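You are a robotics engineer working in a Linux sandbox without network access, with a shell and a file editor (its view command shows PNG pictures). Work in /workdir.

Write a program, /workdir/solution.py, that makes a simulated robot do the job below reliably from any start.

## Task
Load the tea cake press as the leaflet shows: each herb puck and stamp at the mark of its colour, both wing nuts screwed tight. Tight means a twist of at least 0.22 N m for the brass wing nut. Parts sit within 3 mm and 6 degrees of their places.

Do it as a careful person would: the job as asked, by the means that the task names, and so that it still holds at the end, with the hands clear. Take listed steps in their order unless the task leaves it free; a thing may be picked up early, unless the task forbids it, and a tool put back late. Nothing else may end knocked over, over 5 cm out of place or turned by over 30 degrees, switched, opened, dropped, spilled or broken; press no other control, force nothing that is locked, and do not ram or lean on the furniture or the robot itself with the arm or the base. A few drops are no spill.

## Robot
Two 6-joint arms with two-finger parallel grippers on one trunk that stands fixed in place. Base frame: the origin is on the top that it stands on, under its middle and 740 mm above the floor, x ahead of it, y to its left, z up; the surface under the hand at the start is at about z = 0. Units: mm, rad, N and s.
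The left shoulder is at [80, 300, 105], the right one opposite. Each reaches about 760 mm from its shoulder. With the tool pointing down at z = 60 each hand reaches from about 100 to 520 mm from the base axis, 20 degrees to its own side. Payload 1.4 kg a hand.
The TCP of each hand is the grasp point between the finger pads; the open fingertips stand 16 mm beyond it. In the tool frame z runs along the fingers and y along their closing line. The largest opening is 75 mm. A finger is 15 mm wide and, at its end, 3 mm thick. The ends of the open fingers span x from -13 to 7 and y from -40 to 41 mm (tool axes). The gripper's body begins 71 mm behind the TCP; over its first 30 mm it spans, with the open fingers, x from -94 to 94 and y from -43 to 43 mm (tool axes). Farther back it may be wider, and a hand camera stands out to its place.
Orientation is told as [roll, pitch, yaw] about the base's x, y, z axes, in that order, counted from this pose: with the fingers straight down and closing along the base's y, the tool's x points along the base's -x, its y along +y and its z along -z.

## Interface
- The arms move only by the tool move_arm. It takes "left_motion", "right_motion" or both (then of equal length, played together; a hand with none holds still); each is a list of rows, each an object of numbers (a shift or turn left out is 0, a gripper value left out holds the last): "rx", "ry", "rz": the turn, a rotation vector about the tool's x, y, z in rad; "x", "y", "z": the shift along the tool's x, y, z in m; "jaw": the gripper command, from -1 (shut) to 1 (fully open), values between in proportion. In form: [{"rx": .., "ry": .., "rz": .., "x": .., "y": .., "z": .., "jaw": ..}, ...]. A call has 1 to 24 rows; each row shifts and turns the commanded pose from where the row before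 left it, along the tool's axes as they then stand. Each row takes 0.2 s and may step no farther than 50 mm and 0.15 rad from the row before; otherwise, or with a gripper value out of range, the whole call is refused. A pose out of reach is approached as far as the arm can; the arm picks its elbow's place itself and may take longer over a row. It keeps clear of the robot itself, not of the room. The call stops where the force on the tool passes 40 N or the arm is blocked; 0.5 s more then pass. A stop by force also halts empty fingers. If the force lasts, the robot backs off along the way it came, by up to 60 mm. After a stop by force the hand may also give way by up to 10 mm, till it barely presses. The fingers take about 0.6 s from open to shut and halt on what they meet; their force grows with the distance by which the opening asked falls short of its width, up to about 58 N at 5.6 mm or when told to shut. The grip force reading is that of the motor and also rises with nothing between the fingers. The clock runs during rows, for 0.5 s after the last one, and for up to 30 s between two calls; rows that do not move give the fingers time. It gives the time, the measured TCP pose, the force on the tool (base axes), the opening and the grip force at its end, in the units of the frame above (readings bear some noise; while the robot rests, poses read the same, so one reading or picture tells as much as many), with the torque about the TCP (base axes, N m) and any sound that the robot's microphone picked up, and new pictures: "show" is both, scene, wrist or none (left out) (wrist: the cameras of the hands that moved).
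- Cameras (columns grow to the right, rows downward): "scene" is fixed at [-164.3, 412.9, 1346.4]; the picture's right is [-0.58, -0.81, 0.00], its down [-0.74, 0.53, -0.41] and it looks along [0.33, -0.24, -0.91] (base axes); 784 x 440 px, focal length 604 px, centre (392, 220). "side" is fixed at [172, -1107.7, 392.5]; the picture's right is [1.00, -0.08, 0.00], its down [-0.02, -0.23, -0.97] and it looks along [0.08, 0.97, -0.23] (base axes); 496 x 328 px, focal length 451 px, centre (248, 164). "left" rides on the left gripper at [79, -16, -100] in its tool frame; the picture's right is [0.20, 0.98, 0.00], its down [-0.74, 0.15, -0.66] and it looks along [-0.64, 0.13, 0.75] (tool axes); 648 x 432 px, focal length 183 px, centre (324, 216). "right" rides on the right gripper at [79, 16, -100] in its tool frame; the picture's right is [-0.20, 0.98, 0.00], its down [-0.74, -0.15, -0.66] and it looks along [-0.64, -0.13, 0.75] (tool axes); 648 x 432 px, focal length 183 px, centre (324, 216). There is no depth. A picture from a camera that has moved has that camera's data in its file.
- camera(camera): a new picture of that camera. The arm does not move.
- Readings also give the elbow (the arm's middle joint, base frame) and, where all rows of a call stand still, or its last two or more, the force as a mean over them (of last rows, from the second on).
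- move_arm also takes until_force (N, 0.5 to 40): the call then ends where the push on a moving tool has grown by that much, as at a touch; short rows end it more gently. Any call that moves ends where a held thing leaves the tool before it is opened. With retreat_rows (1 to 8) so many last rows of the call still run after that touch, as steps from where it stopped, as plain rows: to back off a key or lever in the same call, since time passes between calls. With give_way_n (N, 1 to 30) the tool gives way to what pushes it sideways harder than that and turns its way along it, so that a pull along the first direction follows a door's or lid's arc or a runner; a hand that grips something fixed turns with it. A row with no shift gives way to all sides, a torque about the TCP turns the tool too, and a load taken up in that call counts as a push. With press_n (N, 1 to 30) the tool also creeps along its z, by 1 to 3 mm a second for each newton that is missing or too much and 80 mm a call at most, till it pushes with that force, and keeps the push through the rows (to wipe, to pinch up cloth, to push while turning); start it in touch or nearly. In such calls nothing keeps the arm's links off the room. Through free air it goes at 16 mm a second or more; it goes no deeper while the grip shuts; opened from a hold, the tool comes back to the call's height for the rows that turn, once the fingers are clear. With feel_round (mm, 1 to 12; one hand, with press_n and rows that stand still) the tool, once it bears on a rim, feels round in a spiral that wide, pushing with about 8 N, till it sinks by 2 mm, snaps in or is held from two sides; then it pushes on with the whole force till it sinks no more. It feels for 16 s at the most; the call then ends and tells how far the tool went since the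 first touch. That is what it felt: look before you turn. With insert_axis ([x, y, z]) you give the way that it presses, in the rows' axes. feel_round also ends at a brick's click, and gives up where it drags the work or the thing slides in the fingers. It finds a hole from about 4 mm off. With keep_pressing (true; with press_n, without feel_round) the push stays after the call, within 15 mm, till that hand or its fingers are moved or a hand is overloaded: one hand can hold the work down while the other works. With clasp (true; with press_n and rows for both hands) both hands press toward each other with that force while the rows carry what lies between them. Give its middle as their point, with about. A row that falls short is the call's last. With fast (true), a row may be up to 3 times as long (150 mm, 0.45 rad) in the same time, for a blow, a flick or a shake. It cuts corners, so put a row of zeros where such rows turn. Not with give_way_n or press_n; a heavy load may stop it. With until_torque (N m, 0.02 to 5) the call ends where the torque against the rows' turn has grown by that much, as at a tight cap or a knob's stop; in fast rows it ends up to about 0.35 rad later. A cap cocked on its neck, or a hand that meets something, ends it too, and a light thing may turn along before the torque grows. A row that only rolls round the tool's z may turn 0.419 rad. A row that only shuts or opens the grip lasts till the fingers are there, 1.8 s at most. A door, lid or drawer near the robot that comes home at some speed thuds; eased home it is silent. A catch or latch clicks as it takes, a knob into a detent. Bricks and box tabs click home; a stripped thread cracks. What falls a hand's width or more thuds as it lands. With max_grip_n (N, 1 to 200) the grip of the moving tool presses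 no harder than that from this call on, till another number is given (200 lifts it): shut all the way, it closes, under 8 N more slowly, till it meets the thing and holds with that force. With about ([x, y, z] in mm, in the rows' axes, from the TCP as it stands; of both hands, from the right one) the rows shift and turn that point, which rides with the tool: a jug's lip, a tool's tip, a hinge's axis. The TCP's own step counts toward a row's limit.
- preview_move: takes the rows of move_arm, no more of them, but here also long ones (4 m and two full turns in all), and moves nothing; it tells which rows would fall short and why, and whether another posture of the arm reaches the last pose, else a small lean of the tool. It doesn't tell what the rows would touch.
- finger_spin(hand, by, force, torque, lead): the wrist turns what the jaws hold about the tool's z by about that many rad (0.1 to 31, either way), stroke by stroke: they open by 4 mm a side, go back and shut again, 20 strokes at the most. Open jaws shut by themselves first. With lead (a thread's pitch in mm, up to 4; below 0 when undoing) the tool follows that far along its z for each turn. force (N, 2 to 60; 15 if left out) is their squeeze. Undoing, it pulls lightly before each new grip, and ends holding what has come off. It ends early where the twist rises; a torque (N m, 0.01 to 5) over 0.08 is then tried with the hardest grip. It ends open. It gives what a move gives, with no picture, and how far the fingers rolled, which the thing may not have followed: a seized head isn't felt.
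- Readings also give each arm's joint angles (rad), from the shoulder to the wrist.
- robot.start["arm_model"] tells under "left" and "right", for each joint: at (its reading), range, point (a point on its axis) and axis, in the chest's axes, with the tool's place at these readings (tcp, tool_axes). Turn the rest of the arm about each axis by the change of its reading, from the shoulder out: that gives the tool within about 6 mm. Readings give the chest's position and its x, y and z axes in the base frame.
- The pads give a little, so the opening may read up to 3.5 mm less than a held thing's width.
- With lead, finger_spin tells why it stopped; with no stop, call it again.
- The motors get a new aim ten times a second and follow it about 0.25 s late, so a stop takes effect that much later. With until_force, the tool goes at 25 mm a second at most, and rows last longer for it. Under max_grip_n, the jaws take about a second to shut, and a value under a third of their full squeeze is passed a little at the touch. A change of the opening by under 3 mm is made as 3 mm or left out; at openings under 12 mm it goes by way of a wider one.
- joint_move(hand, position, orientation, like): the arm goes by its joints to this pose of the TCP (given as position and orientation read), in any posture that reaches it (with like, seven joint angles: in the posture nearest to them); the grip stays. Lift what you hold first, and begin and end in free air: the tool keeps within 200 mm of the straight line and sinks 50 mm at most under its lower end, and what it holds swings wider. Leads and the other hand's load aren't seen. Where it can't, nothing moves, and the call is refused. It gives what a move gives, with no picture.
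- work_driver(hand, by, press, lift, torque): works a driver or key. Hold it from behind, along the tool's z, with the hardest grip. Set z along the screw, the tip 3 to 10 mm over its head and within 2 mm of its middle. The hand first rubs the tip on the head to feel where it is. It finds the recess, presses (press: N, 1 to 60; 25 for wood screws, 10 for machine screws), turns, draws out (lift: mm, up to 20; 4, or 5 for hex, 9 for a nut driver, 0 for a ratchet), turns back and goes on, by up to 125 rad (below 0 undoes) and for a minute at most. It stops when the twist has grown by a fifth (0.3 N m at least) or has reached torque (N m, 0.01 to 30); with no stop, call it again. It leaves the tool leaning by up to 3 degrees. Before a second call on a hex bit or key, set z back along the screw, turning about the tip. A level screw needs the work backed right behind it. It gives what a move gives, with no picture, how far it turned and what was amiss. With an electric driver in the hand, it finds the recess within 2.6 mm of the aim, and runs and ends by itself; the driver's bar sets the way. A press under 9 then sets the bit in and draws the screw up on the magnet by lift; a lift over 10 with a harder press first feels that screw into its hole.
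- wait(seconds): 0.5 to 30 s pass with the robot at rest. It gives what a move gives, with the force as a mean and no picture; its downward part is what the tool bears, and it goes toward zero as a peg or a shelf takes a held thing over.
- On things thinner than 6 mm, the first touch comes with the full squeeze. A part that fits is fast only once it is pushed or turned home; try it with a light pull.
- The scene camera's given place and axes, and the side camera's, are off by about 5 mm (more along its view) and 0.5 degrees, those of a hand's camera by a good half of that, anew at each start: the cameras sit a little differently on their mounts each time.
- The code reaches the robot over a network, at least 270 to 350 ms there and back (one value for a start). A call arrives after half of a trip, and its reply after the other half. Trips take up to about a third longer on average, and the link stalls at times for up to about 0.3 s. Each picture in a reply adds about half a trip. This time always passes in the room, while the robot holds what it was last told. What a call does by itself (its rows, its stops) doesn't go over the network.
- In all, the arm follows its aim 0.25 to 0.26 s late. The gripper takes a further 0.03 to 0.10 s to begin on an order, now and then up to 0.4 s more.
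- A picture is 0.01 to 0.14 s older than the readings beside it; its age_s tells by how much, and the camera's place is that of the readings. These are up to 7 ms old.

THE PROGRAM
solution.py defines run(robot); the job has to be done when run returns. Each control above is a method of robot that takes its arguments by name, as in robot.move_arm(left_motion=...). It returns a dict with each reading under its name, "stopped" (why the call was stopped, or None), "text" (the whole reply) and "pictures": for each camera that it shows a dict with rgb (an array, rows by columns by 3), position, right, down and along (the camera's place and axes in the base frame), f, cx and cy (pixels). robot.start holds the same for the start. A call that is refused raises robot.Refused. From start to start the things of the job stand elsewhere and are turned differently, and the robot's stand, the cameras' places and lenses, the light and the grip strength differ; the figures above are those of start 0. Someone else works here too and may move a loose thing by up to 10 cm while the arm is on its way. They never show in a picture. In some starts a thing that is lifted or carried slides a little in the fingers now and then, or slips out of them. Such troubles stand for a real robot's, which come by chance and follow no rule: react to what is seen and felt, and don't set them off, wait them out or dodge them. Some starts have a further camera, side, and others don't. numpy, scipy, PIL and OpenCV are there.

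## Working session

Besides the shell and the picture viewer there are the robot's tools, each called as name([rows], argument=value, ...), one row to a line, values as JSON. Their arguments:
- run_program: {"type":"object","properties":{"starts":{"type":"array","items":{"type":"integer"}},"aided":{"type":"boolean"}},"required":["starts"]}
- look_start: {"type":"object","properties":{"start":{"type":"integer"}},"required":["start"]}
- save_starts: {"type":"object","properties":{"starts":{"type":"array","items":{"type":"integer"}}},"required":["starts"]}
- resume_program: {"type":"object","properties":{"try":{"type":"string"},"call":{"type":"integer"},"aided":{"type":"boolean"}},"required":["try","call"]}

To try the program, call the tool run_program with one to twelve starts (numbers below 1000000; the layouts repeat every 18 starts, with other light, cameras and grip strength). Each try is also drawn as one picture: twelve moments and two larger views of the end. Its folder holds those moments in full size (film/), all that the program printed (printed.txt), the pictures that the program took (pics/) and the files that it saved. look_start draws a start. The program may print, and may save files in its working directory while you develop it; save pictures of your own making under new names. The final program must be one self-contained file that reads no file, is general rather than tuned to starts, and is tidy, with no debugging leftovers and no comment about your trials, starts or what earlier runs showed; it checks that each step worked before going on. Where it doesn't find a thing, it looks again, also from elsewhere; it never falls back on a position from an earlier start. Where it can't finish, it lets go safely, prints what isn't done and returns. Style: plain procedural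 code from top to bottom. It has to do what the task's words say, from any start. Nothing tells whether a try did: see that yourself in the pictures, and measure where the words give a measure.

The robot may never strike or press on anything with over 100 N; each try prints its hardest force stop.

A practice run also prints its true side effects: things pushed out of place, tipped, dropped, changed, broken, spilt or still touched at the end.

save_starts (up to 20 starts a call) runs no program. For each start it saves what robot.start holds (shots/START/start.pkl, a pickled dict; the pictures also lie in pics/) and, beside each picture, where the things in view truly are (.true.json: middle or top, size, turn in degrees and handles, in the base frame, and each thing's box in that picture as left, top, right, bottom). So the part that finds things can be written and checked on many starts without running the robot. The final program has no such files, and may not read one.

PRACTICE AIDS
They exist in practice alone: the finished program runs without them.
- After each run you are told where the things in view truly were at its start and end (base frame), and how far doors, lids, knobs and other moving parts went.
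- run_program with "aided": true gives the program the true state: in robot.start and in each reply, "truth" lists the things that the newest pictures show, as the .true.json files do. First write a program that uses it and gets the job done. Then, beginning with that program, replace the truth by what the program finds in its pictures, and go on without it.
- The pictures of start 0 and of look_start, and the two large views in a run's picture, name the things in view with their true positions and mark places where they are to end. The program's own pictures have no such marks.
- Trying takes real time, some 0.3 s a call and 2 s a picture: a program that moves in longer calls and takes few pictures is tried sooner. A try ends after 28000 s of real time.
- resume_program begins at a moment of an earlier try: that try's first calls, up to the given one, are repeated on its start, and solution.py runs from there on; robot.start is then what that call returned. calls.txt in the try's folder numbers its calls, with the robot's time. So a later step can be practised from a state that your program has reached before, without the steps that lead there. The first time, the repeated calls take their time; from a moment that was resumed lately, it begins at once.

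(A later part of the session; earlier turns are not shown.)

```bash
cd /workdir && cat src/a_base.py src/f_survey.py src/j_run.py
```

```text
"""Load the tea cake press as its leaflet shows.

Order: mould rings on the seats, pucks and then stamps into the rings at the mark of
their colour, the beam over the posts, the collars, and the wing nuts screwed tight.

The joint readings are a few degrees off, so the hand cameras do the fine work: the
known outlines of the bed, the boards and the parts are fitted to the edges in each
picture, and a Kalman filter learns the arms' errors from these fits.

Units are mm and rad. A pose is a 4 x 4 matrix. A thing's origin is the middle of its
foot, with z up and x along its length.
"""
from functools import lru_cache, partial
from itertools import permutations, product
from types import SimpleNamespace

import cv2
import numpy as np
from numpy.linalg import inv, norm
from scipy.spatial import ConvexHull

HANDS = ("left", "right")
COLOURS = ("red", "yellow", "green")

BOARD_TOP, BED_TOP, POST_TOP = 8.0, 18.0, 118.0
SEATS_X, POSTS_X = (-54.0, 0.0, 54.0), (-102.0, 102.0)
HEIGHT = dict(ring=34.0, puck=16.0, stamp=38.0, beam=14.0, collar=14.0, nut=24.0)
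RADIUS = dict(ring=23.0, puck=17.5, stamp=18.0, beam=14.0, collar=11.0, nut=14.0, bed=48.0, board=98.0)
GRIP_WIDTH = dict(ring=45.5, puck=35.0, stamp=27.5, beam=28.0, collar=22.0, nut=21.0)
TIP_HEIGHT = dict(ring=17.0, puck=8.5, stamp=20.0, beam=5.0, collar=3.5, nut=3.5)
SQUEEZE = dict(ring=35, puck=6, stamp=40, beam=58, collar=50, nut=58)
ROUND = ("ring", "puck", "stamp", "collar")
TIP, PAD = 16.0, 10.0
FULL_GAP, WING_WIDTH = 75.0, 4.4


def trace(*words):
    pass


class Mishap(Exception):
    """A step went otherwise than planned and has to be tried anew."""


class Stuck(Exception):
    """A step cannot be done."""


# ---------------------------------------------------------------- poses

def turn(vector):
    return cv2.Rodrigues(np.asarray(vector, float))[0]


def pose(position=(0, 0, 0), rotation=(0, 0, 0)):
    result = np.eye(4)
    result[:3, :3] = turn(rotation)
    result[:3, 3] = position
    return result


def upright(x, y, z, yaw=0.0):
    return pose((x, y, z), (0, 0, yaw))


def from_step(step):
    return pose(step[:3], step[3:])


def to_step(matrix):
    """The shift and the rotation vector of a pose."""
    r = matrix[:3, :3]
    axis = np.array([r[2, 1] - r[1, 2], r[0, 2] - r[2, 0], r[1, 0] - r[0, 1]]) / 2
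    angle = np.arctan2(norm(axis), (np.trace(r) - 1) / 2)
    return np.r_[matrix[:3, 3], axis * angle / max(norm(axis), 1e-12)]


def apply(matrix, points):
    return np.asarray(points, float) @ matrix[:3, :3].T + matrix[:3, 3]


def lifted(matrix, height):
    return pose((0, 0, height)) @ matrix


def wrap(angle):
    return (angle + np.pi) % (2 * np.pi) - np.pi


def heading(matrix):
    return np.arctan2(matrix[1, 0], matrix[0, 0])


def levelled(matrix):
    return upright(*matrix[:3, 3], heading(matrix))


def apart(a, b):
    return norm(a[:2, 3] - b[:2, 3])


FINGERS_DOWN = np.diag([-1.0, 1.0, -1.0, 1.0])


# ---------------------------------------------------------------- shapes

def solid(vertices):
    """A convex body: its corners and the planes of its faces."""
    vertices = np.array(vertices, float)
    planes = np.unique(np.round(ConvexHull(vertices).equations, 4), axis=0)
    return SimpleNamespace(vertices=vertices, planes=planes)


def circle(radius, z, count, x=0.0, y=0.0):
    angles = np.arange(count) * 2 * np.pi / count
    return np.c_[x + radius * np.cos(angles), y + radius * np.sin(angles), np.full(count, z)]


def drum(radius, low, high, bevel=0.0, x=0.0):
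    levels = [(radius - bevel, low), (radius, low + bevel), (radius, high - bevel), (radius - bevel, high)]
    return solid(np.vstack([circle(r * 1.004, z, 28, x) for r, z in sorted(set(levels))]))


def oblong(half_x, half_y, z, x=0.0, y=0.0):
    return np.array([(x + i * half_x, y + j * half_y, z) for i, j in ((-1, -1), (1, -1), (1, 1), (-1, 1))])


def slab(half_x, half_y, low, high, x=0.0, y=0.0):
    return solid(np.vstack([oblong(half_x, half_y, z, x, y) for z in (low, high)]))


def wing(side):
    profile = ((9, 2), (19, 7.5), (23.2, 13.5), (24, 22), (19, 23.5), (16.5, 23), (9, 14.5))
    return solid([(side * x, y, z) for x, z in profile for y in (-WING_WIDTH / 2, WING_WIDTH / 2)])


def along(corners, spacing):
    """Evenly spaced points round a closed polygon, with its direction at each."""
    sides = np.roll(corners, -1, axis=0) - corners
    lengths = norm(sides, axis=1) + 1e-9
    ends = np.cumsum(lengths)
    count = max(int(ends[-1] / spacing), 6)
    travelled = (np.arange(count) + 0.5) * ends[-1] / count
    side = np.searchsorted(ends, travelled)
    directions = sides[side] / lengths[side, None]
    return corners[side] + (travelled - ends[side] + lengths[side])[:, None] * directions, directions


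def field(half_x, half_y, z, spacing, x=0.0, y=0.0):
    xs, ys = (np.linspace(-h, h, int(2 * h / spacing) + 2) for h in (half_x, half_y))
    return np.array([(x + i, y + j, z) for i in xs for j in ys])


def shape(solids, lines, paint, top, spacing):
    """A thing's model. solids give the silhouette and lines the further edges, sampled at this spacing.
    paint lists (colour, points); the colour None is the part's own. top is the height at which it is searched for."""
    hull = []
    for corners in (body.vertices for body in solids):
        rim = along(corners[cv2.convexHull(np.float32(corners[:, :2]), returnPoints=False)[:, 0]] * (1, 1, 0), 6)[0]
        low, high = corners[:, 2].min(), corners[:, 2].max()
        hull += [rim + (0, 0, z) for z in np.linspace(low, high, 2 + int((high - low) / 15))]
    return SimpleNamespace(solids=solids, lines=lines, paint=paint, top=top, spacing=spacing, hull=np.vstack(hull))


def mark_points(seat):
    return field(16, 5, BED_TOP, 5, SEATS_X[seat], -36)


SHAPES = dict(
    board=shape([slab(133.3, 98.4, 4, 11.2)], [],
                [("grey", along(oblong(122, 88, 11), 10)[0]), ("warm", along(oblong(143, 108, 11), 10)[0])], 11, 8),
    bed=shape([slab(119.8, 47.9, 3, 16.8)] + [drum(4.92, BED_TOP - 1, POST_TOP, 1.2, x) for x in POSTS_X],
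              [oblong(119.6, 47.7, 17.2)] + [oblong(20.07, 8.07, BED_TOP, x, -36) for x in SEATS_X]
              + [circle(16.88, 23.65, 40, x) for x in SEATS_X],
              [("dark", np.vstack([field(105, 6, BED_TOP, 12, 0, 34), field(8, 8, BED_TOP, 8, -98, -32),
                                   field(8, 8, BED_TOP, 8, 98, -32)])),
               ("coloured", np.vstack([mark_points(seat) for seat in range(3)]))], BED_TOP, 5.5),
    ring=shape([drum(22.7, 0, 33.7, 0.5)], [circle(19.75, 33.3, 40), circle(18.55, 0, 40)],
               [("grey", circle(21, 34, 24))], 33.5, 3.5),
    puck=shape([drum(17.25, 0, 16, 1.0)], [], [(None, circle(14.5, 16, 20)), (None, circle(7, 16, 8))], 15.5, 3),
    stamp=shape([drum(17.87, 0, 13, 0.2), drum(13.5, 12, 38, 1.3)], [circle(12.8, 37.7, 40)],
                [(None, np.vstack([circle(9, 38, 12), circle(13.7, 27, 16)])), ("warm", circle(18.1, 8, 20))], 37.5, 3),
    beam=shape([slab(117.3, 13.6, 0.5, 13.7)], [circle(5.5, 14, 24, x) for x in POSTS_X] + [oblong(116.6, 12.6, 14)],
               [("grey", field(90, 8, 14, 12)), ("dark", np.vstack([circle(2, 14, 4, x) for x in POSTS_X]))], 14, 3.5),
    collar=shape([drum(11.0, 0, 14, 0.1)], [circle(6.4, 14, 24)], [("dark", circle(8.8, 14, 16))], 14, 2),
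    nut=shape([drum(10.45, 0, 13.9), wing(-1), wing(1)], [circle(5.27, 13.9, 24), circle(10.45, 13.9, 32)],
              [("yellow", circle(8, 14, 16))], 14, 2))
SHAPES["board"].hull = np.vstack([along(oblong(133.3 - inset, 98.4 - inset, 11.2), 6)[0] for inset in (0, 4)])


def fallen_forms(role, tilts, grip_level, grip_width, rims, paint):
    """Enter as kinds of their own the ways in which a part may lie, tilted about y by these degrees.
    Their origin is under the level at which they are gripped. rims and paint give circles as (radius, level)."""
    for degrees in tilts:
        kind, tilt = f"{role} tilted by {degrees} degrees", pose(rotation=(0, np.radians(degrees), 0))
        tilt = tilt @ upright(0, 0, -grip_level, np.pi / 2)
        corners = apply(tilt, np.vstack([body.vertices for body in SHAPES[role].solids]))
        pads, tilt = -corners[:, 2].min(), lifted(tilt, -corners[:, 2].min())
        HEIGHT[kind], RADIUS[kind] = np.ptp(corners[:, 2]), np.ptp(corners[:, :2], axis=0).mean() / 2
        GRIP_WIDTH[kind], TIP_HEIGHT[kind], SQUEEZE[kind] = grip_width, max(pads - 6, 5.5), min(SQUEEZE[role], 40)
        SHAPES[kind] = shape([solid(apply(tilt, body.vertices)) for body in SHAPES[role].solids],
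                             [apply(tilt, circle(*rim, 32)) for rim in rims],
                             [(colour, apply(tilt, np.vstack([circle(*each, 20) for each in circles])))
                              for colour, circles in paint],
                             HEIGHT[kind] / 2, SHAPES[role].spacing)
        yield kind


FALLEN = {role: list(fallen_forms(role, *details)) for role, *details in (
    ("ring", [90], 17, 45.5, list(product((19.75, 22.4), (0, 33.7))), [("grey", [(22.9, 8), (22.9, 26)])]),
    ("puck", [90], 8, 35, [(16.7, 0), (16.7, 16)], [(None, [(17.4, 8), (9, 0), (9, 16)])]),
    ("stamp", [101, 180], 6.5, 36, [(17.87, 0), (17.87, 13), (12.8, 37.7)],
     [(None, [(13.7, 22), (13.7, 31), (8, 38)]), ("warm", [(18.1, 6.5), (12, 0)])]),
    ("beam", [], 0, 0, [], []),
    ("collar", [90], 7, 22, list(product((6.4, 11), (0, 14))), [("dark", [(11.1, 7), (8.8, 0), (8.8, 14)])]),
    ("nut", [90, 140, 180], 18, 47.5, list(product((5.27, 10.45), (0, 13.9))),
     [("yellow", [(10.6, 7), (8, 0), (8, 14)])]))}


@lru_cache(maxsize=None)
def gripper_solids(gap, travel=0):
    """The two fingers and the body of a hand, in the tool's frame.
    With travel, the fingers are all that they sweep as they shut so far."""
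    finger = ((6.5, 0, 16), (6.5, 3, 16), (-5, 0, 16), (-5, 3, 16), (7, 0, -70), (7, 26, -70), (7, 25, -55),
              (-74, 0, -70), (-74, 26, -70), (-60, 25, -55))
    fingers = [solid([(x, side * (each / 2 + y), z) for x, y, z in finger for each in (gap, gap - travel)])
               for side in (-1, 1)]
    return fingers + [slab(52, max(48, gap / 2 + 26), -102, -62, -43), slab(45, 42, -210, -102, -45)]


def fingertip_edges(gap):
    """The silhouette of both fingertips as the hand's own camera sees it."""
    chain = np.array([(7, 5.6, -2), (6.5, 2.9, 15.75), (6.5, 0, 15.75), (-4.8, 0, 15.75), (-21.7, 0, -4)])
    points, directions = [], []
    for side in (-1, 1):
        corners = (chain + (0, gap / 2, 0)) * (1, side, 1)
        for a, b, count in zip(corners, corners[1:], (8, 2, 5, 8)):
            points += [a + (b - a) * (i + 1) / (count + 1) for i in range(count)]
            directions += [(b - a) / norm(b - a)] * count
    return np.array(points), np.array(directions), np.zeros(len(points), bool), 1.0


def hidden(points, eye, body, grow):
    """Which points the convex body, grown by a margin, hides from the eye."""
    here = points @ body.planes[:, :3].T + body.planes[:, 3] - grow
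    there = body.planes[:, :3] @ eye + body.planes[:, 3] - grow
    crossing = here / np.where(np.abs(here - there) < 1e-9, 1e-9, here - there)
    enters = np.where((here > 0) & (there <= 0), crossing, 0).max(axis=1)
    leaves = np.where((here <= 0) & (there > 0), crossing, 1).min(axis=1)
    return (enters < leaves) & ~((here > 0) & (there > 0)).any(axis=1)


def self_hidden(kind, points, eye):
    if kind == "ring":
        share = (HEIGHT["ring"] - points[:, 2]) / max(eye[2], 40)
        through_bore = norm(points[:, :2] + share[:, None] * (eye[:2] - points[:, :2]), axis=1) < 17
        return (points[:, 2] < 30) & (norm(points[:, :2], axis=1) < 20) & ~through_bore
    return np.any([hidden(points, eye, body, -0.5) for body in SHAPES[kind].solids], axis=0)


def outline(kind, eye):
    """The edges of a thing that show from an eye: points, directions, and which border on the table."""
    model = SHAPES[kind]
    pieces = []
    for body in model.solids:
        rays = body.vertices - eye
        ahead = rays.mean(axis=0) / norm(rays.mean(axis=0))
        if kind in ("bed", "board", "beam") and np.ptp(body.vertices[:, 0]) > 100:
            ahead = np.array([0.0, 0.0, -1.0])
        right = np.cross(ahead, (0.6, 0.8, 0) if abs(ahead[2]) > 0.5 else (0, 0, 1))
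        flat = np.c_[rays @ right, rays @ np.cross(ahead, right)] / np.maximum(rays @ ahead, 1)[:, None]
        order = cv2.convexHull(np.float32(1000 * flat), clockwise=True, returnPoints=False)[:, 0]
        pieces.append(along(body.vertices[order], model.spacing))
    for line in model.lines:
        pieces.append(along(line, min(model.spacing, np.ptp(line, axis=0).max() / (12 if kind == "beam" else 4))))
    points, directions = (np.vstack(part) for part in zip(*pieces))
    on_table = np.arange(len(points)) < (len(pieces[0][0]) if kind in ("bed", "board") else 0)
    keep = ~self_hidden(kind, points, eye)
    return points[keep], directions[keep], on_table[keep]


# ---------------------------------------------------------------- the survey

def nearest_arm(job, place):
    return min(job.arms, key=lambda arm: apart(arm.foot, place))


def look_from(job, arm, x, y, twist=0.0):
    """Look down on a point of the table from as high as the hand gets."""
    offset = np.array([x, y]) - arm.foot[:2, 3]
    spot = arm.foot[:2, 3] + offset * np.clip(norm(offset), 175, 340) / norm(offset)
    travel(job, arm, facing(arm, *spot, HIGH, twist), picture=True, gap=FULL_GAP)
    return observe(job, arm)


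def find_landmarks(job):
    """Find the bed and the boards in the scene picture; move the arms if they are in the way."""
    discover_landmarks(job, make_view(job.reply["pictures"]["scene"]))
    for reach, swing in ((175, 0.0), (200, 1.1), (200, -0.5)):
        if all(landmark.place is not None for landmark in job.landmarks):
            return
        for arm in job.arms:
            spot = arm.foot[:2, 3] + reach * np.array([np.cos(swing), np.sin(swing) * np.sign(arm.foot[1, 3])])
            discover_landmarks(job, look_from(job, arm, *spot))
        discover_landmarks(job, make_view(job.robot.camera(camera="scene")["pictures"]["scene"]))
    if job.bed.place is None:
        raise Stuck("the press bed was not found")


def survey(job):
    for arm in job.arms:
        learn_mount(job, arm, hand_view(job, arm))
    find_landmarks(job)
    for landmark in job.landmarks[::-1]:
        if landmark.place is not None:
            arm = nearest_arm(job, landmark.place)
            view = look_from(job, arm, *landmark.place[:2, 3])
            learn_mount(job, arm, view)
            discover(job, view)


def search(job, parts):
    """Look from one place after another till one of these parts is found. In a second round a weak fit will do."""
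    spots = [(part.place[0, 3] + dx, part.place[1, 3] + dy) for part in parts if part.place is not None
             for dx, dy in ((-30, 0), (-60, 70), (-60, -70))]
    spots += [(board.place[0, 3] - 50, board.place[1, 3] + dy) for dy in (70, -70)
              for board in job.landmarks[1:] if board.place is not None]
    spots += [(x, y) for x in (170, 320) for y in range(-420, 600, 125)]
    for least_quality, (x, y) in product((GOOD_FIT, WEAK_FIT), spots):
        if not all(part.lost for part in parts):
            return
        discover(job, look_from(job, nearest_arm(job, pose((x, y, 0))), x, y), least_quality)
    if all(part.lost for part in parts):
        raise Stuck(f"the {parts[0].role} was not found")


# ---------------------------------------------------------------- the job

def clear_hands(job):
    """Stand aside what a hand holds, and open and lift the hands."""
    for arm in job.arms:
        if arm.part is not None:
            spots = [arm.part.rest] if arm.part.kind == "beam" else free_spots(job, arm.part, [arm])
            if not spots:
                raise Stuck(f"there is no room to set the {arm.part.role} down")
            set_down(job, arm, spots[0])
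        elif tool_of(job, arm)[2, 3] < HIGH - 10:
            loosen(job, arm)
            move(job, arm, climb(arm, tool_of(job, arm), min(tool_of(job, arm)[2, 3] + 60, HIGH))[-1])


def recover(job):
    """Get ready to begin a step anew."""
    clear_hands(job)
    for landmark in job.landmarks:
        if landmark.missed and landmark.place is not None:
            look_from(job, nearest_arm(job, landmark.place), *landmark.place[:2, 3])
        if landmark.missed and landmark.place is not None:
            discover_landmarks(job, make_view(job.robot.camera(camera="scene")["pictures"]["scene"]))
            look_from(job, nearest_arm(job, landmark.place), *landmark.place[:2, 3])


def persist(job, step, *arguments):
    """Do a step, beginning anew after each mishap."""
    for arm in job.arms:
        arm.margin = REACH_MARGIN
    for attempt in range(7):
        try:
            if attempt:
                recover(job)
            return step(job, *arguments)
        except (Mishap, job.robot.Refused, np.linalg.LinAlgError) as mishap:
            print(f"Mishap at {job.reply['clock']:.0f} s: {mishap}.")
            trace("MISHAP", mishap)
    raise Stuck("the same step went wrong seven times")


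def list_steps():
    """The leaflet's steps: (what is done, the function, its arguments)."""
    steps = [("finding the parts", survey, ())]
    for kind, count in (("ring", 3), ("puck", 3), ("stamp", 3), ("beam", 1), ("collar", 2)):
        steps += [(f"placing {kind} {index + 1}", load, (kind, index)) for index in range(count)]
    steps += [(f"screwing on nut {index + 1}", run_down, (index,)) for index in range(2)]
    steps += [(f"tightening nut {index + 1} to {torque} N m", tighten, (index, torque))
              for index, torque in ((1, 0.25), (0, TIGHT), (1, TIGHT), (0, TIGHT))]
    return steps


def do_job(job):
    steps = list_steps()
    try:
        while steps:
            trace("STEP", steps[0][0], job.reply["clock"])
            persist(job, steps[0][1], *steps[0][2])
            steps.pop(0)
        print("The press is loaded and both wing nuts are tight.")
    except Stuck as reason:
        print(f"Stopped: {reason}. Not done: {', '.join(name for name, _, _ in steps)}.")
    try:
        persist(job, clear_hands)
        for arm in job.arms:
            persist(job, park, arm)
    except Stuck as reason:
        print(f"The hands could not be taken aside: {reason}.")


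def run(robot):
    do_job(make_job(robot))
```

```bash
cd /workdir && cat src/g_grasp.py
```

```text
# ---------------------------------------------------------------- picking up

PITCHES = (0.0, -0.12, -0.24, -0.36, 0.12, 0.24, 0.36)
STEEPEST = 0.62
ALL_ROUND = np.radians(np.arange(0, 360, 10))


def grasp(kind, pitch):
    """The tool's pose in the frame of a part that it holds. The beam is held so that one hole shows in the picture."""
    pads = (-14 if kind == "beam" else 0, 0, TIP_HEIGHT[kind] + TIP - PAD)
    return pose(pads, (0, pitch, 0)) @ FINGERS_DOWN @ pose((0, 0, -PAD))


def turned(place, yaws, hold):
    return np.array([place @ upright(0, 0, 0, yaw) @ hold for yaw in yaws])


def place_turns(part):
    return (0.0, np.pi) if part.kind == "beam" else ALL_ROUND


def drawbacks(job, arm, tools, part, margin, rise):
    """What speaks against each pose of a hand that is open by a margin round a part
    and has to rise this far from there without leaning. A pose that has failed before counts as worse."""
    angles, room = angles_for(job, arm, tools)
    room = np.minimum(room, angles_for(job, arm, lifted(tools, rise))[1])
    fine, costs, gap = room > 0.04, np.full(len(tools), np.inf), GRIP_WIDTH[part.kind] + margin
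    if fine.any():
        space = clearance(tools[fine], obstacles(job, part), gap, margin)
        below, beyond = trespass(job, tools[fine], gap)
        costs[fine] = (2 * ramp(room[fine], 0.25, 0.04) ** 2 + 0.3 * np.abs(angles[fine, 5])
                       + 4 * ramp(space, 12, 0) ** 2 + 3 * np.maximum(1.5 - space, 0)
                       + 3 * np.maximum(below + 1, 0) + 0.1 * np.maximum(beyond, 0))
    for failed in part.tried:
        costs += 4 * (np.abs((tools - failed)[:, :3] / (0.3, 0.3, 0.3, 8)).max(axis=(1, 2)) < 1)
    return costs + 4 * max(202 - apart(tools[0], other_arm(job, arm).foot), 0)


def best_turn(job, arm, place, rise):
    """The handiest turn in which to put the held part at a pose; if none is in reach, the one that comes closest."""
    yaws = place_turns(arm.part)
    tools = turned(place, yaws, inv(arm.grip))
    costs = drawbacks(job, arm, tools, arm.part, 7, rise)
    nearer = pose(0.06 * (arm.foot - place)[:3, 3]) @ tools
    order = np.lexsort((-angles_for(job, arm, nearer)[1], costs))
    return yaws[next((i for i in order if allowed(job, arm, tools[i])), order[0])]


def holds(kind, rough):
    """Where the pads may lie on a part: (shift from the usual place, the part's width there, cost).
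    A rough hold, higher up or on a nut's wing, is good enough to move the part to a better spot."""
    heights = (0,) if kind == "puck" or not rough else (0, 4.5) if kind == "nut" else (0, 4.5, 9)
    wings = (-18, 18) if kind == "nut" and rough else ()
    return [((0, 0, z), GRIP_WIDTH[kind], 0.5 * z) for z in heights] + [((x, 0, 10), WING_WIDTH, 2.0) for x in wings]


def pick_options(job, arm, part, place, goal, rise, rough=False):
    """The ways to pick a part up at a place that also suit the pose where it is to go, the cheapest first."""
    yaws, options = ALL_ROUND if part.kind in ROUND else (0.0, np.pi), []
    for pitch in PITCHES + (0.5,) * rough:
        usual = grasp(part.kind, pitch)
        at_goal = drawbacks(job, arm, turned(goal, place_turns(part), usual), part, 7, rise).min()
        if at_goal > 40:
            continue
        for margin, (shift, width, price) in product((18, 9), holds(part.kind, rough)):
            tools = turned(levelled(place), yaws, pose(shift) @ usual)
            costs = drawbacks(job, arm, tools, part, margin, 25) + at_goal + 3 * abs(pitch) + 0.05 * (18 - margin)
            options += [SimpleNamespace(cost=cost + price, arm=arm, tool=tool, gap=GRIP_WIDTH[part.kind] + margin,
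                                        width=width, way=(pitch, yaw, shift[0]))
                        for cost, tool, yaw in zip(costs, tools, yaws) if cost < 40]
    return sorted(options, key=lambda option: option.cost)


def first_allowed(job, options):
    """The first of these ways to pick a part up that the robot allows."""
    refused = set()
    for option in options:
        if (option.arm.hand, option.way) not in refused and allowed(job, option.arm, option.tool):
            return option
        refused.add((option.arm.hand, option.way))
    return SimpleNamespace(cost=np.inf)


def settle(job, arm, goal, tolerance):
    """Go to a pose, and go again while the readings say that friction left the hand short of it."""
    for _ in range(4):
        stopped = move(job, arm, goal, stride=15)
        if stopped or norm((inv(goal) @ tool_of(job, arm))[:3, 3]) < tolerance:
            return stopped
    return None


def take_hold(job, arm, part, width):
    """Enter a part as held where it has this width: the pads have centred and squared it.
    A round part that seems to lean by only a few degrees is level."""
    level = part.kind in ROUND and part.place[2, 2] > 0.995
    grip = inv(tool_of(job, arm)) @ (levelled(part.place) if level else part.place)
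    arm.part, arm.grip = part, pose((grip[0, 3], 0, grip[2, 3]), (0, np.arctan2(grip[0, 2], grip[2, 2]), 0))
    arm.first_grip, arm.slid_grip, arm.width = arm.grip, arm.grip, width


def sight_held(job, arm, view):
    """Refit the part in the hand, which may have slid or swivelled since it was gripped.
    A fit counts less the farther it lies from how the part was gripped."""
    part, tool = arm.part, tool_of(job, arm)

    def refit(grip, spread=(1.0, 0.4, 0.8, 0.008, 0.015, 0.015)):
        fit = fit_thing(view, part.kind, part.colour, tool @ grip, spread, part)
        fit.rating = fit.match - np.abs((inv(tool @ arm.first_grip) @ fit.place)[:3, 3]) @ (0.03, 0.03, 0.008)
        return fit

    fit = refit(arm.slid_grip)
    trace("held", part.kind, fit.match, fit.paint, fit.visible, fit.step)
    if fit.visible < 0.4:
        return
    if fit.match < 0.5:
        slides = [(0, 0, -drop) for drop in range(0, 13, 3)] + [(-4, 0, 0), (4, 0, 0)] * (part.kind == "nut")
        swivelled = refit(arm.first_grip, (3.0, 0.4, 3.0, 0.008, 0.08, 0.2 if part.kind == "nut" else 0.015))
        other = max([refit(arm.first_grip @ pose(slide)) for slide in slides] + [swivelled], key=lambda fit: fit.rating)
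        trace("slid", part.kind, other.match, to_step(inv(tool @ arm.first_grip) @ other.place), other.rating - fit.rating)
        if other.rating > fit.rating + 0.08 and other.match > WEAK_FIT:
            fit, arm.slid_grip = other, inv(tool) @ other.place
    if fit.match > 0.22:
        part.place, arm.grip = fit.place, inv(tool) @ fit.place


def pick(job, part, option):
    """Pick a part up, looking again on the way down."""
    arm, tool, kind, planned = option.arm, option.tool, part.kind, levelled(part.place)
    part.tried.append(tool)
    for look, go in enumerate([partial(travel, gap=option.gap)] + [move] * 4):
        to_top = max(planned[2, 3] + HEIGHT[kind] + TIP - tool[2, 3], 0)
        go(job, arm, lifted(tool, to_top + (4 if look else 24)), picture=True)
        observe(job, arm)
        shift = apart(part.place, planned)
        if part.lost or part.kind != kind or shift > 12:
            raise Mishap(f"the {part.role} is not where or how it was")
        change = pose(part.place[:3, 3] - planned[:3, 3]) if kind in ROUND else levelled(part.place) @ inv(planned)
        tool, planned = change @ tool, levelled(part.place)
        if look and shift < 3.5:
            break
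    settle(job, arm, tool, 1.2)
    if norm((inv(tool) @ tool_of(job, arm))[:3, 3]) > 4:
        raise Mishap(f"the hand did not get down round the {part.role}")
    play(job, arm, [jaw(0)], max_grip_n=SQUEEZE[part.kind])
    trace("gripped", part.kind, arm.gap, to_step(inv(tool) @ tool_of(job, arm)))
    if not max(option.width - 5, 1) < arm.gap < option.width + 3:
        play(job, arm, [jaw(option.gap)])
        forget(part)
        raise Mishap(f"the fingers missed the {part.role}")
    part.rest, part.tried, part.turned, part.starts = levelled(part.place), [], 0.0, []
    take_hold(job, arm, part, option.width)
    move(job, arm, lifted(tool_of(job, arm), 20), stride=12)


def let_go(job, arm, margin=7.0):
    part, arm.part = arm.part, None
    part.place = tool_of(job, arm) @ arm.grip
    play(job, arm, [jaw(GRIP_WIDTH[part.kind] + margin)])


def look_at_work(job, arm):
    """Take in the newest picture while a part is in the hand."""
    view = observe(job, arm)
    if arm.part.kind == arm.part.role:
        sight_held(job, arm, view)
    return view


def free_spots(job, part, arms):
    """Level, open places in the work area that these arms all reach, the best for a part first."""
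    grid = np.array([(x, y, 0) for x in range(110, 420, 12) for y in range(-480, 600, 12)], float)
    reaches = np.array([norm(grid - arm.foot[:3, 3], axis=1) for arm in arms])
    grid, reaches = grid[reaches.max(axis=0) < 430], reaches[:, reaches.max(axis=0) < 430]
    floors = np.array([floor_under(job, grid + offset) for offset in circle(RADIUS[part.kind] + 14, 0, 12)])
    points = np.vstack([obstacles(job, part), ROBOT])
    area = ConvexHull(np.vstack([landmark_points(job), ROBOT])[:, :2]).equations
    berth = 50 * ramp(points[:, 2], 50, 110)
    room = np.array([(norm(points[:, :2] - spot[:2], axis=1) - berth).min() for spot in grid])
    scores = (np.minimum(room, 60) + 25 * (floors[0] == BOARD_TOP) - 0.03 * norm(grid - part.place[:3, 3], axis=1)
              - 0.3 * np.maximum(reaches.max(axis=0) - 340, 0) - 0.5 * np.maximum(200 - reaches.min(axis=0), 0)
              - 0.5 * np.maximum(grid[:, 0] + 70 - front_edge(job), 0))
    level = (np.ptp(floors, axis=0) == 0) & (floors[0] < BED_TOP) & (room > RADIUS[part.kind] + 12)
    level &= (grid[:, :2] @ area[:, :2].T + area[:, 2]).max(axis=1) < 0
    return [upright(*grid[i, :2], floors[0, i]) for i in np.argsort(-scores) if level[i]]


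def set_down(job, arm, spot):
    """Stand the held part on a free spot."""
    part = arm.part
    spot = spot @ upright(0, 0, 0, best_turn(job, arm, spot, 25))
    travel(job, arm, lifted(spot, 12) @ inv(arm.grip), picture=True)
    look_at_work(job, arm)
    move(job, arm, lifted(spot, -2) @ inv(arm.grip), stride=6, until_force=12)
    let_go(job, arm, 12)
    part.place = upright(*part.place[:2, 3], spot[2, 3], heading(part.place))
    move(job, arm, lifted(tool_of(job, arm), 30), stride=20)


def stand_up(job, part):
    """Grip a fallen part with the hand leaning toward its top, and put it down with the hand leaning the other way."""
    options, width = [], GRIP_WIDTH[part.kind]
    either_way = part.role in ("ring", "puck", "collar") or "180" in part.kind
    for arm, flip, pitch, margin in product(job.arms, (0, np.pi), PITCHES + (0.5, STEEPEST), (18, 9)):
        tool, lean = levelled(part.place) @ upright(0, 0, 0, flip) @ grasp(part.kind, pitch), pitch * np.cos(flip)
        righting = -lean + STEEPEST * (1 if either_way and lean < 0 else -1)
        cost = drawbacks(job, arm, tool[None], part, margin, 25)[0] - 8 * abs(righting) + 0.05 * (18 - margin)
        options.append(SimpleNamespace(cost=cost, arm=arm, tool=tool, gap=width + margin, width=width,
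                                       way=(pitch, flip), tilt=pose(rotation=(0, righting, 0))))
    option = first_allowed(job, sorted((each for each in options if each.cost < 30), key=lambda each: each.cost))
    trace("stand up", part.kind, option.cost, getattr(option, "way", None))
    if not np.isfinite(option.cost):
        raise Stuck(f"the {part.role} has fallen over where it cannot be gripped")
    pick(job, part, option)
    arm, lowest = option.arm, min(apply(option.tilt, body.vertices)[:, 2].min() for body in SHAPES[part.kind].solids)
    arm.grip = arm.grip @ upright(0, 0, 0, option.way[1]) @ inv(lifted(option.tilt, -lowest))
    spots = free_spots(job, part, [arm])[:60:5] + [part.rest]
    costs = [drawbacks(job, arm, turned(spot, ALL_ROUND, inv(arm.grip)), part, 12, 25).min() for spot in spots]
    set_down(job, arm, spots[np.argmin(costs + 0.25 * np.arange(len(spots)))])
    forget(part)


def fetch(job, part, goal, rise):
    """Get a part into a hand that reaches its goal; if it lies awkwardly, stand it on a better spot first."""
    giver, worker = nearest_arm(job, part.place), nearest_arm(job, goal)

    def best_pick(place):
        options = [option for arm in ([worker] if part.kind == "nut" else job.arms)
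                   for option in pick_options(job, arm, part, place, goal, rise)]
        return first_allowed(job, sorted(options, key=lambda option: option.cost + 2 * (option.arm is not worker)))

    option = best_pick(part.place)
    trace("plans", option.cost)
    for spot in free_spots(job, part, [giver, worker])[:12:3] if option.cost > 7 and part.kind != "beam" else ():
        if best_pick(spot).cost < option.cost - 1:
            first = first_allowed(job, pick_options(job, giver, part, part.place, spot, 25, rough=True))
            trace("relay", spot[:3, 3], first.cost)
            if first.cost < option.cost - 1:
                pick(job, part, first)
                set_down(job, giver, spot)
                option = best_pick(part.place)
            break
    if not np.isfinite(option.cost):
        raise Stuck(f"the {part.kind} lies where it cannot be gripped")
    pick(job, part, option)
    return option.arm
```

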